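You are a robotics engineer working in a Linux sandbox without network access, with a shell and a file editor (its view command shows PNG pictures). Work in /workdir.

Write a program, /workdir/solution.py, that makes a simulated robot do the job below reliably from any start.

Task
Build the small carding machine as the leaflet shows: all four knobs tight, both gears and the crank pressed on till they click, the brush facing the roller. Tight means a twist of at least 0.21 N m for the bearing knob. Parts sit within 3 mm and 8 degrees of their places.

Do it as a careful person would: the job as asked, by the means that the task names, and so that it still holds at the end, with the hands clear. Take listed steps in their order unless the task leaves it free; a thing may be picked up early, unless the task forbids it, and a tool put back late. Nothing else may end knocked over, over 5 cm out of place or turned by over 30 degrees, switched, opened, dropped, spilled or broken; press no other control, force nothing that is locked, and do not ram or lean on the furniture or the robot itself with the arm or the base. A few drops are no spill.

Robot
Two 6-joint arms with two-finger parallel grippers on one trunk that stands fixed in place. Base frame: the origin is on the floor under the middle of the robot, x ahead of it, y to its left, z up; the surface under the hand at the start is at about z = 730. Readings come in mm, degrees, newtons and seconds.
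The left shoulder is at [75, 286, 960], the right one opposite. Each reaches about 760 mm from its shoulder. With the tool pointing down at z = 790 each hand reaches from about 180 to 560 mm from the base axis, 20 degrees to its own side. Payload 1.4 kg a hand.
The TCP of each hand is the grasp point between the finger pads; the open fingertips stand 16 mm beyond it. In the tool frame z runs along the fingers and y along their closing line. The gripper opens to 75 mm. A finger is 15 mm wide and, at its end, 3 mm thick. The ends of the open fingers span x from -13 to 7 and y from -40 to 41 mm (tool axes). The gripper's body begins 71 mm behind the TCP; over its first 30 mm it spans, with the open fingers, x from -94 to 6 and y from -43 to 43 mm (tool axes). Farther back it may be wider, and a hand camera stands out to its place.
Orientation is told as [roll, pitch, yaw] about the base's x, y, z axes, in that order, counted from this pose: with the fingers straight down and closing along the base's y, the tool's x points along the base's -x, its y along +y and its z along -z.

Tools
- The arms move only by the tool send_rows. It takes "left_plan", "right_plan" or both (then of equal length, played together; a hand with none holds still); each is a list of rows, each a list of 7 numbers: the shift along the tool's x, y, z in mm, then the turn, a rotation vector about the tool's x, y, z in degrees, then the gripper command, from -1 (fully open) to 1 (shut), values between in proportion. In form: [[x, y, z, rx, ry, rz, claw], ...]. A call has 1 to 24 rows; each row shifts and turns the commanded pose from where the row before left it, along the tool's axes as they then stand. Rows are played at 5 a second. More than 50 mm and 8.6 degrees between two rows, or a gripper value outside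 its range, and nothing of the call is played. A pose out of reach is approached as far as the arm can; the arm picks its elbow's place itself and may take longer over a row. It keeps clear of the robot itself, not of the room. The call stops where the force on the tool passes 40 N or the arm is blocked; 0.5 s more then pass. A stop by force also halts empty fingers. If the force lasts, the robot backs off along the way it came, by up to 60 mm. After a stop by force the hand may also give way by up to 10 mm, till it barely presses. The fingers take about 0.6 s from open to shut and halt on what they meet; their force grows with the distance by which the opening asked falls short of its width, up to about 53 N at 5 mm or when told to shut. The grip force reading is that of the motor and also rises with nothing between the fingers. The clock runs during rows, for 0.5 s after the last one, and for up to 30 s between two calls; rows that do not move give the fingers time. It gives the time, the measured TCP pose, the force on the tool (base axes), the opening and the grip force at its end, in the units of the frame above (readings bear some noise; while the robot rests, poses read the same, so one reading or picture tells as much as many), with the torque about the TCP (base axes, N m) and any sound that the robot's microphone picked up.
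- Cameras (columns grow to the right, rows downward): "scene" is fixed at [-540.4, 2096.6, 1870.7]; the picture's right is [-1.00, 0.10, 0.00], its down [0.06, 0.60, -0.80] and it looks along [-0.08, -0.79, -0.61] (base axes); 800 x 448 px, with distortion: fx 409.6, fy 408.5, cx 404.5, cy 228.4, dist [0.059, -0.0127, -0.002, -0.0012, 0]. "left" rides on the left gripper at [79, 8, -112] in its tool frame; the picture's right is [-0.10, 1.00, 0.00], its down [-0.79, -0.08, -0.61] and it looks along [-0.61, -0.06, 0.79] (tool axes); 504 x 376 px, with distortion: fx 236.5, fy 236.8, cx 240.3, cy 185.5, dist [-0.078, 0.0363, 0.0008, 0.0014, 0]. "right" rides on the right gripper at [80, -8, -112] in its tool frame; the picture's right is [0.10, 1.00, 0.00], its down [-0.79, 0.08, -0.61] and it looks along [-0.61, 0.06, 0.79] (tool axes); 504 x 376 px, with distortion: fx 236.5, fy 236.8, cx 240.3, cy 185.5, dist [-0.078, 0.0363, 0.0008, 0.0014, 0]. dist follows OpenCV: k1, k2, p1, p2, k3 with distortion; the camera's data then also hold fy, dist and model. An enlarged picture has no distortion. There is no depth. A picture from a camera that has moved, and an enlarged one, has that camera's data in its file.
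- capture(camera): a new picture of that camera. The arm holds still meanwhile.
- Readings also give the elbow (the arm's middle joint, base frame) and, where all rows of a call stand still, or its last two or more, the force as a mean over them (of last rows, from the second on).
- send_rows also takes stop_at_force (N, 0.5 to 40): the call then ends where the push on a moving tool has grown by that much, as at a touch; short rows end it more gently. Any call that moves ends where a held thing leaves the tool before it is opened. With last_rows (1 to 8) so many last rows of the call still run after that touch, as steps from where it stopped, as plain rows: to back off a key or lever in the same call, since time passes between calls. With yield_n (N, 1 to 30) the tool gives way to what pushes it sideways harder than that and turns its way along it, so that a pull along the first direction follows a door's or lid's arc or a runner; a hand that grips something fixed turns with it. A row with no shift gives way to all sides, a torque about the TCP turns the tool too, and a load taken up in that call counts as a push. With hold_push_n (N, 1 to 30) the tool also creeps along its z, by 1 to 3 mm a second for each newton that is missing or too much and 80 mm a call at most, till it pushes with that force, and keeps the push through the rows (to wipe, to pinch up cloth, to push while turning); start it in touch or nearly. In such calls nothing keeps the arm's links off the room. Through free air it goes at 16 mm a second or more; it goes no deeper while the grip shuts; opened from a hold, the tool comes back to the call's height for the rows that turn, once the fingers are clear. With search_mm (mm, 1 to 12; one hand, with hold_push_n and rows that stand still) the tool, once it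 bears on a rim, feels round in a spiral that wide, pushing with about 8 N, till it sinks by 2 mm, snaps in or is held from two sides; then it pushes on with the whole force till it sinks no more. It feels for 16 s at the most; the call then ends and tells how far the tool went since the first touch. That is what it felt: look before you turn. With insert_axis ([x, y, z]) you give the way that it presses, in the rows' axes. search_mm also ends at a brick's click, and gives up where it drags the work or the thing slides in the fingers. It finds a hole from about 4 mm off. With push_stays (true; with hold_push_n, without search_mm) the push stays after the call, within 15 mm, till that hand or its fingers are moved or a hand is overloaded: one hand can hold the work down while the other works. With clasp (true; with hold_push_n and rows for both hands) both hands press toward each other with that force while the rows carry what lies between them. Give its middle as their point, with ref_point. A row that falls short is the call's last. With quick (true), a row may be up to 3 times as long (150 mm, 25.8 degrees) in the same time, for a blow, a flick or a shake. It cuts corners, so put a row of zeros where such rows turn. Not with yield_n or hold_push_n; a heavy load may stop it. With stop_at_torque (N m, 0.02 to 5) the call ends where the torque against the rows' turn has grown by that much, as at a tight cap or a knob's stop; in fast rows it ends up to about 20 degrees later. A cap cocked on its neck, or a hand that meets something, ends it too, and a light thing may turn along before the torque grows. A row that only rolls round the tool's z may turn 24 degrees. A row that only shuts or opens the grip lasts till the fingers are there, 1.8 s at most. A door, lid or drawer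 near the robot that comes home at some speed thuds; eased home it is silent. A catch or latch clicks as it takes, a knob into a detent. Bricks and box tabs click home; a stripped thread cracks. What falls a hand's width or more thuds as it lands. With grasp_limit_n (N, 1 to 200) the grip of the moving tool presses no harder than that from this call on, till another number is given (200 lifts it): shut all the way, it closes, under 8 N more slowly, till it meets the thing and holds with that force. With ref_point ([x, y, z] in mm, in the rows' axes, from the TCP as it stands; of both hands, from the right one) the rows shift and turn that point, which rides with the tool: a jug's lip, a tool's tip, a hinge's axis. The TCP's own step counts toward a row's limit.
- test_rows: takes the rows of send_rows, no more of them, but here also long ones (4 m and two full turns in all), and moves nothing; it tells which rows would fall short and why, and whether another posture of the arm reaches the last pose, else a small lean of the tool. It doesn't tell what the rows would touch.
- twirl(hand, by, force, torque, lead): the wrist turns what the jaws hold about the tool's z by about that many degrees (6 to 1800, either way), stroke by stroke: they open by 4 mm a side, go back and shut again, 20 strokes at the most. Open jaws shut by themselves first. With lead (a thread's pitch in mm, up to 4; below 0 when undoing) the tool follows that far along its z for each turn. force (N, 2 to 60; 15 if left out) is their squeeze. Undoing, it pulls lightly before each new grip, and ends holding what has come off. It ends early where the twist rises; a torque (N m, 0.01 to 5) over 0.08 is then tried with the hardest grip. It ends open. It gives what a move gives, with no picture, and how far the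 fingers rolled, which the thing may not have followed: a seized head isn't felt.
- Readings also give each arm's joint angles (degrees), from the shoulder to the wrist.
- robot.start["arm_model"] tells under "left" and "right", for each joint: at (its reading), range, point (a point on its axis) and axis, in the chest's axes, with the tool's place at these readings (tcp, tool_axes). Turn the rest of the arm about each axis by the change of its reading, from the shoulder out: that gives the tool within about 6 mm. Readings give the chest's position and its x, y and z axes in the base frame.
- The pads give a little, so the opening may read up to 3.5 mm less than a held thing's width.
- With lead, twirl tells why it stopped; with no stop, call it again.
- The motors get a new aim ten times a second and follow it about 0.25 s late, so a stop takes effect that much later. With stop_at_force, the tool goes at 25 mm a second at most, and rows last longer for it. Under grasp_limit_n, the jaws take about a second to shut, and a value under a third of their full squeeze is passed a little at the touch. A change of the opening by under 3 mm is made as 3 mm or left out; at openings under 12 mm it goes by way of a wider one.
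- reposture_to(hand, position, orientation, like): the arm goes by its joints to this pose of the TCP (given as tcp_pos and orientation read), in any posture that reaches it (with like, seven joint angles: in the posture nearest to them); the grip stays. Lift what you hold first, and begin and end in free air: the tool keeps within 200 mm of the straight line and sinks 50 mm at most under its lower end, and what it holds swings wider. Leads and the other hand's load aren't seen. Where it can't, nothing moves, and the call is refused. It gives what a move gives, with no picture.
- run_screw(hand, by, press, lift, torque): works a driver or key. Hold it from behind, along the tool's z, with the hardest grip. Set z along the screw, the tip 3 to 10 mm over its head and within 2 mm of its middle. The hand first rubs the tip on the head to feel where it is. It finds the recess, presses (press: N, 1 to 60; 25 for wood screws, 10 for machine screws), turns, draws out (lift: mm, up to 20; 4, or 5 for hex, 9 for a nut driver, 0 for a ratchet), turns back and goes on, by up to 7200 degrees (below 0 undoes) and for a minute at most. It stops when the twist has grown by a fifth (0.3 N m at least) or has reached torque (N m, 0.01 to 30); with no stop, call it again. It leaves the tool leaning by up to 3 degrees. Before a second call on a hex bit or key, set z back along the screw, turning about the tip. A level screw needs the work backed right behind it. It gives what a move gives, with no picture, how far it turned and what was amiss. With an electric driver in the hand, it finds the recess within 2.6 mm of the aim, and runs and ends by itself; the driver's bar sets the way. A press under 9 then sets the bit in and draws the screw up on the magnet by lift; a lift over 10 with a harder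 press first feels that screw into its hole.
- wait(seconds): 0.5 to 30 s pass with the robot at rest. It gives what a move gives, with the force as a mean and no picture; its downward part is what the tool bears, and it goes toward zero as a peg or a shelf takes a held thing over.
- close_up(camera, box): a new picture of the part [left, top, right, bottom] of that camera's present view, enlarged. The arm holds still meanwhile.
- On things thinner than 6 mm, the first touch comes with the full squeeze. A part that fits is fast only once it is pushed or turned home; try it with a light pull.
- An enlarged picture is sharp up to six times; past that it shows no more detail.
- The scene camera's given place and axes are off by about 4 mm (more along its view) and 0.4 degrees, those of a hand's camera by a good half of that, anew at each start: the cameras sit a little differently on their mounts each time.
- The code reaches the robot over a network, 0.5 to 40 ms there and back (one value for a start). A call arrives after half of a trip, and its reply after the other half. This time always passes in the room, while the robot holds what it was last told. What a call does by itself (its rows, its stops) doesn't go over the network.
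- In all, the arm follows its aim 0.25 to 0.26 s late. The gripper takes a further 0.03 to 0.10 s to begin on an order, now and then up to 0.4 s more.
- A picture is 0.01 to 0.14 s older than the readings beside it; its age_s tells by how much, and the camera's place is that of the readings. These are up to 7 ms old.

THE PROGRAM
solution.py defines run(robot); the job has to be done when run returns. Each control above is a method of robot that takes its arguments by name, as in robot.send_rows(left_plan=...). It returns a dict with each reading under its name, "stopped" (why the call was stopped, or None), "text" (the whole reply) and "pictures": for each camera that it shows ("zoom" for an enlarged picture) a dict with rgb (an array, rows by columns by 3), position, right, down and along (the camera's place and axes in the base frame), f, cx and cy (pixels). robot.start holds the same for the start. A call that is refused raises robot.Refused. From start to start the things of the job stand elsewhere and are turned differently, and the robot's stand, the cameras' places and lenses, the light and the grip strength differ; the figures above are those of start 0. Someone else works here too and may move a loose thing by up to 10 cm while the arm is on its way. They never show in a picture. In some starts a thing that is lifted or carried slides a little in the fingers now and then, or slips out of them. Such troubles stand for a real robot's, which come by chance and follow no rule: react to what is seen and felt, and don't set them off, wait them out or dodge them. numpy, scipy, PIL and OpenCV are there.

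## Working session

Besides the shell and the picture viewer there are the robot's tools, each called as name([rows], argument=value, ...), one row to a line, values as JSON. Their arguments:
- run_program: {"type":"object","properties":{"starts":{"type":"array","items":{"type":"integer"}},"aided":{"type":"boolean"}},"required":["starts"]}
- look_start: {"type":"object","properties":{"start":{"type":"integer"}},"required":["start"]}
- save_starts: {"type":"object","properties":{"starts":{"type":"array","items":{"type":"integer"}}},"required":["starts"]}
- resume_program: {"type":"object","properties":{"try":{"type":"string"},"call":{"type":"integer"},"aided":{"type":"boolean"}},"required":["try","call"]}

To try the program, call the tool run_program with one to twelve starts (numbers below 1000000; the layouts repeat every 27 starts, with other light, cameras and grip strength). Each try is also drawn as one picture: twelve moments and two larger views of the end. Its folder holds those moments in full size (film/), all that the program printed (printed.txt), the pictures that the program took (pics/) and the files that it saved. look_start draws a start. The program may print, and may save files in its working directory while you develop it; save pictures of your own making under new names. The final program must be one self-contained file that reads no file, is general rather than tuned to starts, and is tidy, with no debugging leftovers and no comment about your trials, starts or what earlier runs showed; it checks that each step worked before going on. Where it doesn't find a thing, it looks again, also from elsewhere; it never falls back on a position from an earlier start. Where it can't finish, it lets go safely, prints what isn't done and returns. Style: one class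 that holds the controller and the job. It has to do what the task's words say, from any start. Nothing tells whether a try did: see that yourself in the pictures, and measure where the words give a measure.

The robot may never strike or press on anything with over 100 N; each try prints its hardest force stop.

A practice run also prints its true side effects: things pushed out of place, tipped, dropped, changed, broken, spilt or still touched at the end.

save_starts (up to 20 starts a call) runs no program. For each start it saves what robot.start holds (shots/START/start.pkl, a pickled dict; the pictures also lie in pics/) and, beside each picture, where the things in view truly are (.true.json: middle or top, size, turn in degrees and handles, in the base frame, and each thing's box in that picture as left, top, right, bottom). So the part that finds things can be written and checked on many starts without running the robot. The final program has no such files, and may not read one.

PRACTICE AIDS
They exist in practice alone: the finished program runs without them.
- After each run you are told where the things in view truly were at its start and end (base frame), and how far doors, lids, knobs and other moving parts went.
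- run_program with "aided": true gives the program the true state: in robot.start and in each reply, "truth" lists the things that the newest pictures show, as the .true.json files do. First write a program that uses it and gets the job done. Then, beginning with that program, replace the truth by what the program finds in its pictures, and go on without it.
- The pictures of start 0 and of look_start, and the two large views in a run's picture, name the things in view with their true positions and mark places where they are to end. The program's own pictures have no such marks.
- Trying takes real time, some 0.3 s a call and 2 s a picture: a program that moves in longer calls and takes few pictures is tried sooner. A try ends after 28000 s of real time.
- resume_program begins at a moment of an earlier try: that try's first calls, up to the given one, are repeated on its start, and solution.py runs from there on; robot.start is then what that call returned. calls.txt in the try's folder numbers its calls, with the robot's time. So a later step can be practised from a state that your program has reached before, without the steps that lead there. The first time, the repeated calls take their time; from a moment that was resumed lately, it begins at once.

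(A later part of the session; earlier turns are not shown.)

run_program(starts=[199,200,208,209,210,211,212,213,214,215,216,217])

```text
start 199: the program ran to its end; ended at 2163 s after 1418 calls; force stops 0; side effects: none; picture: runs/076_start199/film.png
truly, at the start (base frame, mm): feed chute middle [294.0, 83.0, 749.0], turned -137.0 degrees; bearing block middle [395.0, 328.0, 747.0], turned 0.0 degrees; bearing cap middle [395.0, -388.0, 746.0], turned 0.0 degrees; brass washer middle [260.0, -120.0, 749.0], turned -90.0 degrees; brass washer middle [260.0, -170.0, 749.0], turned -90.0 degrees; bearing block middle [463.0, 397.0, 747.0], turned -167.0 degrees; bearing cap middle [401.0, -478.0, 745.0], turned -166.0 degrees; brass washer middle [260.0, -220.0, 749.0], turned -90.0 degrees; brass washer middle [260.0, -270.0, 749.0], turned -90.0 degrees; large carding roller middle [467.0, 227.0, 798.0], turned -90.0 degrees; small carding roller middle [474.0, -293.0, 768.0], turned -90.0 degrees; packer brush middle [390.0, -102.0, 758.0], turned -2.0 degrees; batt pick middle [335.0, -25.0, 793.0], turned -90.0 degrees; bearing knob middle [215.0, 200.0, 746.0], turned 84.0 degrees; bearing knob middle [265.0, 191.0, 755.0], turned 81.0 degrees; bearing knob middle [400.0, -154.0, 755.0], turned 178.0 degrees
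truly, at the end (base frame, mm): feed chute middle [486.0, 77.0, 797.0], turned -90.0 degrees; bearing block middle [446.0, -45.0, 813.0], turned -90.0 degrees; bearing cap middle [526.0, -45.0, 828.0], turned 90.0 degrees; brass washer middle [526.0, 63.0, 837.0], turned -91.0 degrees; brass washer middle [446.0, 63.0, 837.0], turned -91.0 degrees; bearing block middle [526.0, -45.0, 813.0], turned 90.0 degrees; bearing cap middle [446.0, -45.0, 828.0], turned -90.0 degrees; brass washer middle [447.0, -154.0, 837.0], turned 150.0 degrees; brass washer middle [526.0, -153.0, 837.0], turned -90.0 degrees; large carding roller middle [474.0, -85.0, 821.0], turned -91.0 degrees; small carding roller middle [480.0, -4.0, 821.0], turned -90.0 degrees; packer brush middle [486.0, -164.0, 813.0], turned -89.0 degrees; batt pick middle [527.0, 127.0, 815.0], turned -60.0 degrees; bearing knob middle [526.0, -153.0, 855.0], turned -8.0 degrees; bearing knob middle [446.0, -154.0, 855.0], turned 0.0 degrees; bearing knob middle [445.0, 62.0, 855.0], turned 164.0 degrees
far right knob: the knob is not where it was
near right knob: the grip on the knob missed
near right knob: there is no clear way for the right arm
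The carding machine is built.

start 200: the program ran to its end; ended at 1581 s after 979 calls; force stops 0; side effects: none; picture: runs/076_start200/film.png
truly, at the start (base frame, mm): feed chute middle [335.0, 75.0, 749.0], turned -90.0 degrees; bearing block middle [395.0, 328.0, 747.0], turned 0.0 degrees; bearing cap middle [395.0, -388.0, 746.0], turned 0.0 degrees; brass washer middle [260.0, -120.0, 749.0], turned -90.0 degrees; brass washer middle [260.0, -170.0, 749.0], turned -90.0 degrees; bearing block middle [395.0, 376.0, 747.0], turned 0.0 degrees; bearing cap middle [418.0, -428.0, 746.0], turned -4.0 degrees; brass washer middle [260.0, -220.0, 749.0], turned -90.0 degrees; brass washer middle [260.0, -270.0, 749.0], turned -90.0 degrees; large carding roller middle [467.0, 227.0, 798.0], turned -90.0 degrees; small carding roller middle [474.0, -293.0, 768.0], turned -90.0 degrees; packer brush middle [336.0, -145.0, 773.0], turned 89.0 degrees; batt pick middle [335.0, -25.0, 793.0], turned -90.0 degrees; bearing knob middle [217.0, 115.0, 746.0], turned -77.0 degrees; bearing knob middle [265.0, 251.0, 755.0], turned -97.0 degrees; bearing knob middle [364.0, 188.0, 755.0], turned 150.0 degrees
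truly, at the end (base frame, mm): feed chute middle [486.0, 78.0, 797.0], turned -90.0 degrees; bearing block middle [445.0, -46.0, 813.0], turned -90.0 degrees; bearing cap middle [445.0, -45.0, 828.0], turned 90.0 degrees; brass washer middle [525.0, 63.0, 837.0], turned -91.0 degrees; brass washer middle [445.0, 63.0, 837.0], turned -90.0 degrees; bearing block middle [526.0, -46.0, 813.0], turned -90.0 degrees; bearing cap middle [525.0, -45.0, 828.0], turned 90.0 degrees; brass washer middle [526.0, -153.0, 837.0], turned -149.0 degrees; brass washer middle [445.0, -153.0, 837.0], turned 111.0 degrees; large carding roller middle [472.0, -86.0, 821.0], turned -90.0 degrees; small carding roller middle [479.0, -5.0, 821.0], turned -90.0 degrees; packer brush middle [336.0, -146.0, 773.0], turned 90.0 degrees; batt pick middle [335.0, -25.0, 793.0], turned -92.0 degrees; bearing knob middle [525.0, -153.0, 855.0], turned -165.0 degrees; bearing knob middle [525.0, 63.0, 855.0], turned -93.0 degrees; bearing knob middle [364.0, 188.0, 755.0], turned 150.0 degrees
near right knob: the left camera has no place to look from
near right knob: the left camera has no place to look from
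near right knob: the left camera has no place to look from
near right knob: the left camera has no place to look from
near right knob: the left camera has no place to look from
near right knob: the left camera has no place to look from
near right knob: the left camera has no place to look from
near right knob: the left camera has no place to look from
Stopped: the near right knob could not be fitted.
Not done: near right knob, large gear, small gear, crank, pick, brush

start 208: the program ran to its end; ended at 2224 s after 1455 calls; force stops 0; side effects: none; picture: runs/076_start208/film.png
truly, at the start (base frame, mm): feed chute middle [435.0, 275.0, 749.0], turned -90.0 degrees; bearing block middle [495.0, 528.0, 747.0], turned 0.0 degrees; bearing cap middle [495.0, -188.0, 746.0], turned 0.0 degrees; brass washer middle [360.0, 80.0, 749.0], turned -90.0 degrees; brass washer middle [360.0, 30.0, 749.0], turned -90.0 degrees; bearing block middle [586.0, 571.0, 747.0], turned 2.0 degrees; bearing cap middle [577.0, -250.0, 746.0], turned 170.0 degrees; brass washer middle [360.0, -20.0, 749.0], turned -90.0 degrees; brass washer middle [360.0, -70.0, 749.0], turned -90.0 degrees; large carding roller middle [567.0, 427.0, 798.0], turned -90.0 degrees; small carding roller middle [574.0, -93.0, 768.0], turned -90.0 degrees; packer brush middle [436.0, 102.0, 756.0], turned 86.0 degrees; batt pick middle [435.0, 175.0, 793.0], turned -90.0 degrees; bearing knob middle [383.0, 458.0, 755.0], turned -79.0 degrees; bearing knob middle [475.0, 180.0, 755.0], turned -10.0 degrees; bearing knob middle [474.0, -26.0, 755.0], turned 45.0 degrees
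truly, at the end (base frame, mm): feed chute middle [555.0, 293.0, 797.0], turned 90.0 degrees; bearing block middle [515.0, 170.0, 813.0], turned -90.0 degrees; bearing cap middle [595.0, 171.0, 828.0], turned -90.0 degrees; brass washer middle [515.0, 278.0, 837.0], turned -86.0 degrees; brass washer middle [596.0, 64.0, 837.0], turned -97.0 degrees; bearing block middle [595.0, 171.0, 813.0], turned -90.0 degrees; bearing cap middle [516.0, 170.0, 828.0], turned -90.0 degrees; brass washer middle [517.0, 62.0, 837.0], turned -130.0 degrees; brass washer middle [594.0, 280.0, 837.0], turned -110.0 degrees; large carding roller middle [543.0, 130.0, 821.0], turned -89.0 degrees; small carding roller middle [549.0, 211.0, 821.0], turned 91.0 degrees; packer brush middle [556.0, 52.0, 813.0], turned -89.0 degrees; batt pick middle [596.0, 343.0, 815.0], turned -60.0 degrees; bearing knob middle [596.0, 63.0, 855.0], turned -144.0 degrees; bearing knob middle [595.0, 279.0, 855.0], turned -57.0 degrees; bearing knob middle [515.0, 279.0, 855.0], turned 47.0 degrees
near block: the grip on the block missed
The carding machine is built.

start 209: the program ran to its end; ended at 2441 s after 1638 calls; force stops 0; side effects: none; picture: runs/076_start209/film.png
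truly, at the start (base frame, mm): feed chute middle [485.0, 125.0, 749.0], turned -90.0 degrees; bearing block middle [545.0, 378.0, 747.0], turned 0.0 degrees; bearing cap middle [545.0, -338.0, 746.0], turned 0.0 degrees; brass washer middle [410.0, -70.0, 749.0], turned -90.0 degrees; brass washer middle [410.0, -120.0, 749.0], turned -90.0 degrees; bearing block middle [614.0, 458.0, 747.0], turned 13.0 degrees; bearing cap middle [622.0, -439.0, 739.0], turned 180.0 degrees; brass washer middle [410.0, -170.0, 749.0], turned -90.0 degrees; brass washer middle [410.0, -220.0, 749.0], turned -90.0 degrees; large carding roller middle [617.0, 277.0, 798.0], turned -90.0 degrees; small carding roller middle [624.0, -243.0, 768.0], turned -90.0 degrees; packer brush middle [526.0, -132.0, 766.0], turned -84.0 degrees; batt pick middle [485.0, 25.0, 793.0], turned -90.0 degrees; bearing knob middle [366.0, 167.0, 746.0], turned 103.0 degrees; bearing knob middle [547.0, 80.0, 755.0], turned 72.0 degrees; bearing knob middle [412.0, 249.0, 755.0], turned 38.0 degrees
truly, at the end (base frame, mm): feed chute middle [601.0, 140.0, 797.0], turned 94.0 degrees; bearing block middle [568.0, 16.0, 813.0], turned -86.0 degrees; bearing cap middle [648.0, 21.0, 828.0], turned 94.0 degrees; brass washer middle [642.0, 129.0, 837.0], turned -107.0 degrees; bearing block middle [648.0, 21.0, 813.0], turned -86.0 degrees; bearing cap middle [568.0, 16.0, 828.0], turned -86.0 degrees; brass washer middle [656.0, -86.0, 837.0], turned -136.0 degrees; brass washer middle [576.0, -92.0, 837.0], turned 15.0 degrees; large carding roller middle [599.0, -22.0, 821.0], turned -87.0 degrees; small carding roller middle [600.0, 59.0, 821.0], turned 93.0 degrees; packer brush middle [617.0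, -99.0, 813.0], turned -86.0 degrees; batt pick middle [639.0, 194.0, 815.0], turned -72.0 degrees; bearing knob middle [576.0, -92.0, 855.0], turned 34.0 degrees; bearing knob middle [656.0, -87.0, 855.0], turned 3.0 degrees; bearing knob middle [562.0, 124.0, 855.0], turned 38.0 degrees; bearing knob middle [642.0, 129.0, 855.0], turned -104.0 degrees
feed chute: the chute is not where it was
The carding machine is built.

start 210: the program ran to its end; ended at 2229 s after 1449 calls; force stops 0; side effects: none; picture: runs/076_start210/film.png
truly, at the start (base frame, mm): feed chute middle [401.0, 259.0, 749.0], turned -1.0 degrees; bearing block middle [445.0, 478.0, 747.0], turned 0.0 degrees; bearing cap middle [445.0, -238.0, 746.0], turned 0.0 degrees; brass washer middle [310.0, 30.0, 749.0], turned -90.0 degrees; brass washer middle [310.0, -20.0, 749.0], turned -90.0 degrees; bearing block middle [477.0, 519.0, 747.0], turned -178.0 degrees; bearing cap middle [445.0, -286.0, 746.0], turned 0.0 degrees; brass washer middle [310.0, -70.0, 749.0], turned -90.0 degrees; brass washer middle [310.0, -120.0, 749.0], turned -90.0 degrees; large carding roller middle [517.0, 378.0, 798.0], turned -90.0 degrees; small carding roller middle [524.0, -142.0, 768.0], turned -90.0 degrees; packer brush middle [378.0, 23.0, 777.0], turned -18.0 degrees; batt pick middle [385.0, 125.0, 793.0], turned -90.0 degrees; bearing knob middle [293.0, 387.0, 755.0], turned -11.0 degrees; bearing knob middle [434.0, -70.0, 755.0], turned -58.0 degrees; bearing knob middle [263.0, -43.0, 746.0], turned 178.0 degrees
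truly, at the end (base frame, mm): feed chute middle [508.0, 228.0, 797.0], turned -84.0 degrees; bearing block middle [561.0, 111.0, 813.0], turned -84.0 degrees; bearing cap middle [561.0, 111.0, 828.0], turned 96.0 degrees; brass washer middle [469.0, 210.0, 837.0], turned 115.0 degrees; brass washer middle [549.0, 219.0, 837.0], turned -63.0 degrees; bearing block middle [480.0, 103.0, 813.0], turned 96.0 degrees; bearing cap middle [480.0, 103.0, 828.0], turned 96.0 degrees; brass washer middle [572.0, 4.0, 837.0], turned -123.0 degrees; brass washer middle [492.0, -4.0, 837.0], turned -83.0 degrees; large carding roller middle [513.0, 65.0, 821.0], turned -84.0 degrees; small carding roller middle [511.0, 147.0, 821.0], turned 96.0 degrees; packer brush middle [533.0, -11.0, 813.0], turned -84.0 degrees; batt pick middle [544.0, 283.0, 815.0], turned -38.0 degrees; bearing knob middle [469.0, 210.0, 855.0], turned 94.0 degrees; bearing knob middle [572.0, 4.0, 855.0], turned -80.0 degrees; bearing knob middle [549.0, 218.0, 855.0], turned -130.0 degrees
The carding machine is built.

start 211: the program ran to its end; ended at 1851 s after 1276 calls; force stops 0; side effects: none; picture: runs/076_start211/film.png
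truly, at the start (base frame, mm): feed chute middle [314.0, 145.0, 749.0], turned -2.0 degrees; bearing block middle [395.0, 378.0, 747.0], turned 0.0 degrees; bearing cap middle [395.0, -338.0, 746.0], turned 0.0 degrees; brass washer middle [260.0, -70.0, 749.0], turned -90.0 degrees; brass washer middle [260.0, -120.0, 749.0], turned -90.0 degrees; bearing block middle [374.0, 474.0, 744.0], turned 171.0 degrees; bearing cap middle [395.0, -386.0, 746.0], turned 0.0 degrees; brass washer middle [260.0, -170.0, 749.0], turned -90.0 degrees; brass washer middle [260.0, -220.0, 749.0], turned -90.0 degrees; large carding roller middle [467.0, 278.0, 798.0], turned -90.0 degrees; small carding roller middle [474.0, -242.0, 768.0], turned -90.0 degrees; packer brush middle [335.0, -93.0, 777.0], turned -90.0 degrees; batt pick middle [335.0, 25.0, 793.0], turned -90.0 degrees; bearing knob middle [264.0, 246.0, 755.0], turned -121.0 degrees; bearing knob middle [353.0, -23.0, 755.0], turned 92.0 degrees; bearing knob middle [210.0, -129.0, 746.0], turned 163.0 degrees
truly, at the end (base frame, mm): feed chute middle [486.0, 128.0, 797.0], turned 90.0 degrees; bearing block middle [446.0, 5.0, 813.0], turned -90.0 degrees; bearing cap middle [446.0, 5.0, 828.0], turned 90.0 degrees; brass washer middle [526.0, 113.0, 837.0], turned -57.0 degrees; brass washer middle [447.0, 113.0, 837.0], turned -69.0 degrees; bearing block middle [527.0, 5.0, 813.0], turned 90.0 degrees; bearing cap middle [527.0, 5.0, 828.0], turned 90.0 degrees; brass washer middle [526.0, -103.0, 837.0], turned -111.0 degrees; brass washer middle [446.0, -103.0, 837.0], turned -79.0 degrees; large carding roller middle [474.0, -35.0, 821.0], turned -91.0 degrees; small carding roller middle [481.0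, 46.0, 821.0], turned -90.0 degrees; packer brush middle [486.0, -113.0, 813.0], turned -90.0 degrees; batt pick middle [528.0, 177.0, 815.0], turned -60.0 degrees; bearing knob middle [526.0, 113.0, 855.0], turned -86.0 degrees; bearing knob middle [526.0, -103.0, 855.0], turned -4.0 degrees; bearing knob middle [446.0, -103.0, 855.0], turned -63.0 degrees
The carding machine is built.

start 212: the program ran to its end; ended at 1879 s after 1263 calls; force stops 0; side effects: none; picture: runs/076_start212/film.png
truly, at the start (base frame, mm): feed chute middle [335.0, 75.0, 749.0], turned -90.0 degrees; bearing block middle [395.0, 328.0, 747.0], turned 0.0 degrees; bearing cap middle [395.0, -388.0, 746.0], turned 0.0 degrees; brass washer middle [260.0, -120.0, 749.0], turned -90.0 degrees; brass washer middle [260.0, -170.0, 749.0], turned -90.0 degrees; bearing block middle [434.0, 420.0, 746.0], turned -159.0 degrees; bearing cap middle [335.0, -447.0, 746.0], turned 170.0 degrees; brass washer middle [260.0, -220.0, 749.0], turned -90.0 degrees; brass washer middle [260.0, -270.0, 749.0], turned -90.0 degrees; large carding roller middle [467.0, 227.0, 798.0], turned -90.0 degrees; small carding roller middle [474.0, -293.0, 768.0], turned -90.0 degrees; packer brush middle [358.0, -194.0, 767.0], turned -20.0 degrees; batt pick middle [335.0, -25.0, 793.0], turned -90.0 degrees; bearing knob middle [209.0, 202.0, 746.0], turned -54.0 degrees; bearing knob middle [270.0, 220.0, 755.0], turned -74.0 degrees; bearing knob middle [383.0, -229.0, 755.0], turned 157.0 degrees
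truly, at the end (base frame, mm): feed chute middle [486.0, 78.0, 797.0], turned -90.0 degrees; bearing block middle [445.0, -45.0, 813.0], turned -90.0 degrees; bearing cap middle [526.0, -46.0, 828.0], turned 90.0 degrees; brass washer middle [526.0, 62.0, 837.0], turned -91.0 degrees; brass washer middle [446.0, 62.0, 837.0], turned -91.0 degrees; bearing block middle [526.0, -46.0, 813.0], turned 90.0 degrees; bearing cap middle [445.0, -45.0, 828.0], turned -90.0 degrees; brass washer middle [525.0, -153.0, 837.0], turned 122.0 degrees; brass washer middle [446.0, -153.0, 837.0], turned 121.0 degrees; large carding roller middle [474.0, -86.0, 821.0], turned -91.0 degrees; small carding roller middle [480.0, -5.0, 821.0], turned -90.0 degrees; packer brush middle [486.0, -164.0, 813.0], turned -90.0 degrees; batt pick middle [528.0, 126.0, 815.0], turned -60.0 degrees; bearing knob middle [446.0, 63.0, 855.0], turned 48.0 degrees; bearing knob middle [526.0, -153.0, 855.0], turned -156.0 degrees; bearing knob middle [446.0, -153.0, 855.0], turned -88.0 degrees
near block: stopped in row 4 (left hand): the held thing left the tool
The carding machine is built.

start 213: the program ran to its end; ended at 2271 s after 1550 calls; force stops 0; side effects: none; picture: runs/076_start213/film.png
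truly, at the start (base frame, mm): feed chute middle [435.0, 125.0, 749.0], turned -90.0 degrees; bearing block middle [495.0, 378.0, 747.0], turned 0.0 degrees; bearing cap middle [566.0, -313.0, 746.0], turned -174.0 degrees; brass washer middle [360.0, -70.0, 749.0], turned -90.0 degrees; brass washer middle [360.0, -120.0, 749.0], turned -90.0 degrees; bearing block middle [495.0, 426.0, 747.0], turned 0.0 degrees; bearing cap middle [495.0, -386.0, 746.0], turned 0.0 degrees; brass washer middle [360.0, -170.0, 749.0], turned -90.0 degrees; brass washer middle [360.0, -220.0, 749.0], turned -90.0 degrees; large carding roller middle [567.0, 277.0, 798.0], turned -90.0 degrees; small carding roller middle [574.0, -243.0, 768.0], turned -90.0 degrees; packer brush middle [485.0, -55.0, 756.0], turned -121.0 degrees; batt pick middle [435.0, 25.0, 793.0], turned -90.0 degrees; bearing knob middle [349.0, 137.0, 755.0], turned -2.0 degrees; bearing knob middle [490.0, -13.0, 755.0], turned 40.0 degrees; bearing knob middle [337.0, 230.0, 755.0], turned -22.0 degrees
truly, at the end (base frame, mm): feed chute middle [552.0, 140.0, 797.0], turned -87.0 degrees; bearing block middle [517.0, 16.0, 813.0], turned -87.0 degrees; bearing cap middle [517.0, 16.0, 828.0], turned -87.0 degrees; brass washer middle [512.0, 124.0, 837.0], turned -47.0 degrees; brass washer middle [592.0, 129.0, 837.0], turned -88.0 degrees; bearing block middle [597.0, 20.0, 813.0], turned -87.0 degrees; bearing cap middle [597.0, 20.0, 828.0], turned 93.0 degrees; brass washer middle [603.0, -87.0, 837.0], turned -94.0 degrees; brass washer middle [522.0, -92.0, 837.0], turned 33.0 degrees; large carding roller middle [547.0, -23.0, 821.0], turned -88.0 degrees; small carding roller middle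 [549.0, 58.0, 821.0], turned 93.0 degrees; packer brush middle [563.0, -100.0, 813.0], turned -87.0 degrees; batt pick middle [591.0, 192.0, 815.0], turned -54.0 degrees; bearing knob middle [603.0, -88.0, 855.0], turned -67.0 degrees; bearing knob middle [592.0, 128.0, 855.0], turned 48.0 degrees; bearing knob middle [512.0, 124.0, 855.0], turned 0.0 degrees
The carding machine is built.

start 214: the program ran to its end; ended at 2121 s after 1392 calls; force stops 0; side effects: none; picture: runs/076_start214/film.png
truly, at the start (base frame, mm): feed chute middle [252.0, 55.0, 749.0], turned 13.0 degrees; bearing block middle [395.0, 428.0, 747.0], turned 0.0 degrees; bearing cap middle [395.0, -288.0, 746.0], turned 0.0 degrees; brass washer middle [260.0, -20.0, 749.0], turned -90.0 degrees; brass washer middle [260.0, -70.0, 749.0], turned -90.0 degrees; bearing block middle [315.0, 505.0, 747.0], turned 177.0 degrees; bearing cap middle [395.0, -336.0, 746.0], turned 0.0 degrees; brass washer middle [260.0, -120.0, 749.0], turned -90.0 degrees; brass washer middle [260.0, -170.0, 749.0], turned -90.0 degrees; large carding roller middle [467.0, 327.0, 798.0], turned -90.0 degrees; small carding roller middle [474.0, -193.0, 768.0], turned -90.0 degrees; packer brush middle [335.0, -43.0, 777.0], turned -90.0 degrees; batt pick middle [335.0, 75.0, 793.0], turned -90.0 degrees; bearing knob middle [386.0, 126.0, 755.0], turned -133.0 degrees; bearing knob middle [212.0, 338.0, 746.0], turned 88.0 degrees; bearing knob middle [398.0, -103.0, 755.0], turned 107.0 degrees
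truly, at the end (base frame, mm): feed chute middle [486.0, 177.0, 797.0], turned -91.0 degrees; bearing block middle [446.0, 55.0, 813.0], turned -90.0 degrees; bearing cap middle [446.0, 55.0, 828.0], turned 90.0 degrees; brass washer middle [526.0, 163.0, 837.0], turned -91.0 degrees; brass washer middle [447.0, 163.0, 837.0], turned 105.0 degrees; bearing block middle [526.0, 54.0, 813.0], turned -90.0 degrees; bearing cap middle [526.0, 54.0, 828.0], turned 90.0 degrees; brass washer middle [446.0, -53.0, 837.0], turned -74.0 degrees; brass washer middle [526.0, -53.0, 837.0], turned -89.0 degrees; large carding roller middle [473.0, 14.0, 821.0], turned -91.0 degrees; small carding roller middle [480.0, 95.0, 821.0], turned -90.0 degrees; packer brush middle [486.0, -64.0, 813.0], turned -89.0 degrees; batt pick middle [528.0, 227.0, 815.0], turned -90.0 degrees; bearing knob middle [526.0, 163.0, 855.0], turned -148.0 degrees; bearing knob middle [446.0, 163.0, 855.0], turned 88.0 degrees; bearing knob middle [526.0, -53.0, 855.0], turned 76.0 degrees
far cap: the left hand is held back
The carding machine is built.

start 215: the program ran to its end; ended at 1929 s after 1309 calls; force stops 0; side effects: none; picture: runs/076_start215/film.png
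truly, at the start (base frame, mm): feed chute middle [355.0, 208.0, 749.0], turned -10.0 degrees; bearing block middle [478.0, 479.0, 747.0], turned 1.0 degrees; bearing cap middle [315.0, -324.0, 746.0], turned 86.0 degrees; brass washer middle [260.0, 30.0, 749.0], turned -90.0 degrees; brass washer middle [260.0, -20.0, 749.0], turned -90.0 degrees; bearing block middle [393.0, 578.0, 738.0], turned -3.0 degrees; bearing cap middle [479.0, -323.0, 745.0], turned -168.0 degrees; brass washer middle [260.0, -70.0, 749.0], turned -90.0 degrees; brass washer middle [260.0, -120.0, 749.0], turned -90.0 degrees; large carding roller middle [467.0, 378.0, 798.0], turned -90.0 degrees; small carding roller middle [474.0, -142.0, 768.0], turned -90.0 degrees; packer brush middle [388.0, 85.0, 766.0], turned 20.0 degrees; batt pick middle [335.0, 125.0, 793.0], turned -90.0 degrees; bearing knob middle [227.0, 102.0, 755.0], turned 97.0 degrees; bearing knob middle [399.0, 28.0, 755.0], turned -43.0 degrees; bearing knob middle [216.0, 173.0, 746.0], turned 31.0 degrees
truly, at the end (base frame, mm): feed chute middle [486.0, 228.0, 797.0], turned 90.0 degrees; bearing block middle [526.0, 104.0, 813.0], turned -90.0 degrees; bearing cap middle [525.0, 105.0, 828.0], turned 90.0 degrees; brass washer middle [526.0, 213.0, 837.0], turned -14.0 degrees; brass washer middle [446.0, 213.0, 837.0], turned 103.0 degrees; bearing block middle [445.0, 105.0, 813.0], turned -90.0 degrees; bearing cap middle [445.0, 105.0, 828.0], turned -90.0 degrees; brass washer middle [445.0, -3.0, 837.0], turned -91.0 degrees; brass washer middle [525.0, -3.0, 837.0], turned -91.0 degrees; large carding roller middle [473.0, 64.0, 821.0], turned -90.0 degrees; small carding roller middle [480.0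, 145.0, 821.0], turned -90.0 degrees; packer brush middle [485.0, -14.0, 813.0], turned -90.0 degrees; batt pick middle [527.0, 277.0, 815.0], turned -60.0 degrees; bearing knob middle [525.0, 213.0, 855.0], turned 169.0 degrees; bearing knob middle [445.0, -3.0, 855.0], turned 137.0 degrees; bearing knob middle [525.0, -3.0, 855.0], turned -63.0 degrees
The carding machine is built.

start 216: the program ran to its end; ended at 2453 s after 1655 calls; force stops 0; side effects: none; picture: runs/076_start216/film.png
truly, at the start (base frame, mm): feed chute middle [385.0, 249.0, 749.0], turned -92.0 degrees; bearing block middle [606.0, 329.0, 747.0], turned -8.0 degrees; bearing cap middle [502.0, -372.0, 746.0], turned 3.0 degrees; brass washer middle [410.0, -120.0, 749.0], turned -90.0 degrees; brass washer middle [410.0, -170.0, 749.0], turned -90.0 degrees; bearing block middle [620.0, 430.0, 739.0], turned 0.0 degrees; bearing cap middle [505.0, -477.0, 744.0], turned 173.0 degrees; brass washer middle [410.0, -220.0, 749.0], turned -90.0 degrees; brass washer middle [410.0, -270.0, 749.0], turned -90.0 degrees; large carding roller middle [617.0, 227.0, 798.0], turned -90.0 degrees; small carding roller middle [624.0, -293.0, 768.0], turned -90.0 degrees; packer brush middle [459.0, 21.0, 766.0], turned 46.0 degrees; batt pick middle [485.0, -25.0, 793.0], turned -90.0 degrees; bearing knob middle [512.0, 207.0, 755.0], turned -162.0 degrees; bearing knob middle [360.0, 92.0, 746.0], turned 125.0 degrees; bearing knob middle [364.0, -141.0, 746.0], turned 175.0 degrees
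truly, at the end (base frame, mm): feed chute middle [600.0, 93.0, 797.0], turned -86.0 degrees; bearing block middle [648.0, -26.0, 813.0], turned -86.0 degrees; bearing cap middle [567.0, -30.0, 828.0], turned 94.0 degrees; brass washer middle [640.0, 82.0, 837.0], turned -128.0 degrees; brass washer middle [561.0, 77.0, 837.0], turned -97.0 degrees; bearing block middle [567.0, -30.0, 813.0], turned -86.0 degrees; bearing cap middle [647.0, -25.0, 828.0], turned -86.0 degrees; brass washer middle [654.0, -133.0, 837.0], turned -87.0 degrees; brass washer middle [574.0, -138.0, 837.0], turned -66.0 degrees; large carding roller middle [598.0, -69.0, 821.0], turned -87.0 degrees; small carding roller middle [599.0, 12.0, 821.0], turned 93.0 degrees; packer brush middle [616.0, -147.0, 813.0], turned -87.0 degrees; batt pick middle [639.0, 146.0, 815.0], turned -57.0 degrees; bearing knob middle [575.0, -139.0, 855.0], turned 150.0 degrees; bearing knob middle [655.0, -134.0, 855.0], turned 53.0 degrees; bearing knob middle [641.0, 82.0, 855.0], turned -173.0 degrees
far block: the block is not where it was
large roller: the left hand is held back
The carding machine is built.

start 217: the program ran to its end; ended at 1870 s after 1254 calls; force stops 0; side effects: none; picture: runs/076_start217/film.png
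truly, at the start (base frame, mm): feed chute middle [361.0, 179.0, 749.0], turned 0.0 degrees; bearing block middle [395.0, 478.0, 747.0], turned 0.0 degrees; bearing cap middle [395.0, -238.0, 746.0], turned 0.0 degrees; brass washer middle [260.0, 30.0, 749.0], turned -90.0 degrees; brass washer middle [260.0, -20.0, 749.0], turned -90.0 degrees; bearing block middle [384.0, 559.0, 747.0], turned -2.0 degrees; bearing cap middle [395.0, -286.0, 746.0], turned 0.0 degrees; brass washer middle [260.0, -70.0, 749.0], turned -90.0 degrees; brass washer middle [260.0, -120.0, 749.0], turned -90.0 degrees; large carding roller middle [467.0, 378.0, 798.0], turned -90.0 degrees; small carding roller middle [474.0, -142.0, 768.0], turned -90.0 degrees; packer brush middle [332.0, 46.0, 756.0], turned 37.0 degrees; batt pick middle [335.0, 125.0, 793.0], turned -90.0 degrees; bearing knob middle [251.0, 392.0, 755.0], turned 120.0 degrees; bearing knob middle [252.0, 323.0, 755.0], turned 139.0 degrees; bearing knob middle [395.0, 245.0, 755.0], turned -97.0 degrees
truly, at the end (base frame, mm): feed chute middle [486.0, 227.0, 797.0], turned 90.0 degrees; bearing block middle [445.0, 104.0, 813.0], turned -90.0 degrees; bearing cap middle [445.0, 104.0, 828.0], turned 90.0 degrees; brass washer middle [526.0, 213.0, 837.0], turned 90.0 degrees; brass washer middle [446.0, 213.0, 837.0], turned 91.0 degrees; bearing block middle [526.0, 105.0, 813.0], turned -90.0 degrees; bearing cap middle [526.0, 105.0, 828.0], turned 90.0 degrees; brass washer middle [445.0, -3.0, 837.0], turned -90.0 degrees; brass washer middle [526.0, -3.0, 837.0], turned -91.0 degrees; large carding roller middle [473.0, 64.0, 821.0], turned -90.0 degrees; small carding roller middle [480.0, 145.0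, 821.0], turned -90.0 degrees; packer brush middle [485.0, -13.0, 813.0], turned -89.0 degrees; batt pick middle [527.0, 277.0, 815.0], turned -60.0 degrees; bearing knob middle [525.0, -3.0, 855.0], turned -32.0 degrees; bearing knob middle [445.0, 213.0, 855.0], turned -103.0 degrees; bearing knob middle [525.0, 213.0, 855.0], turned -101.0 degrees
The carding machine is built.
```

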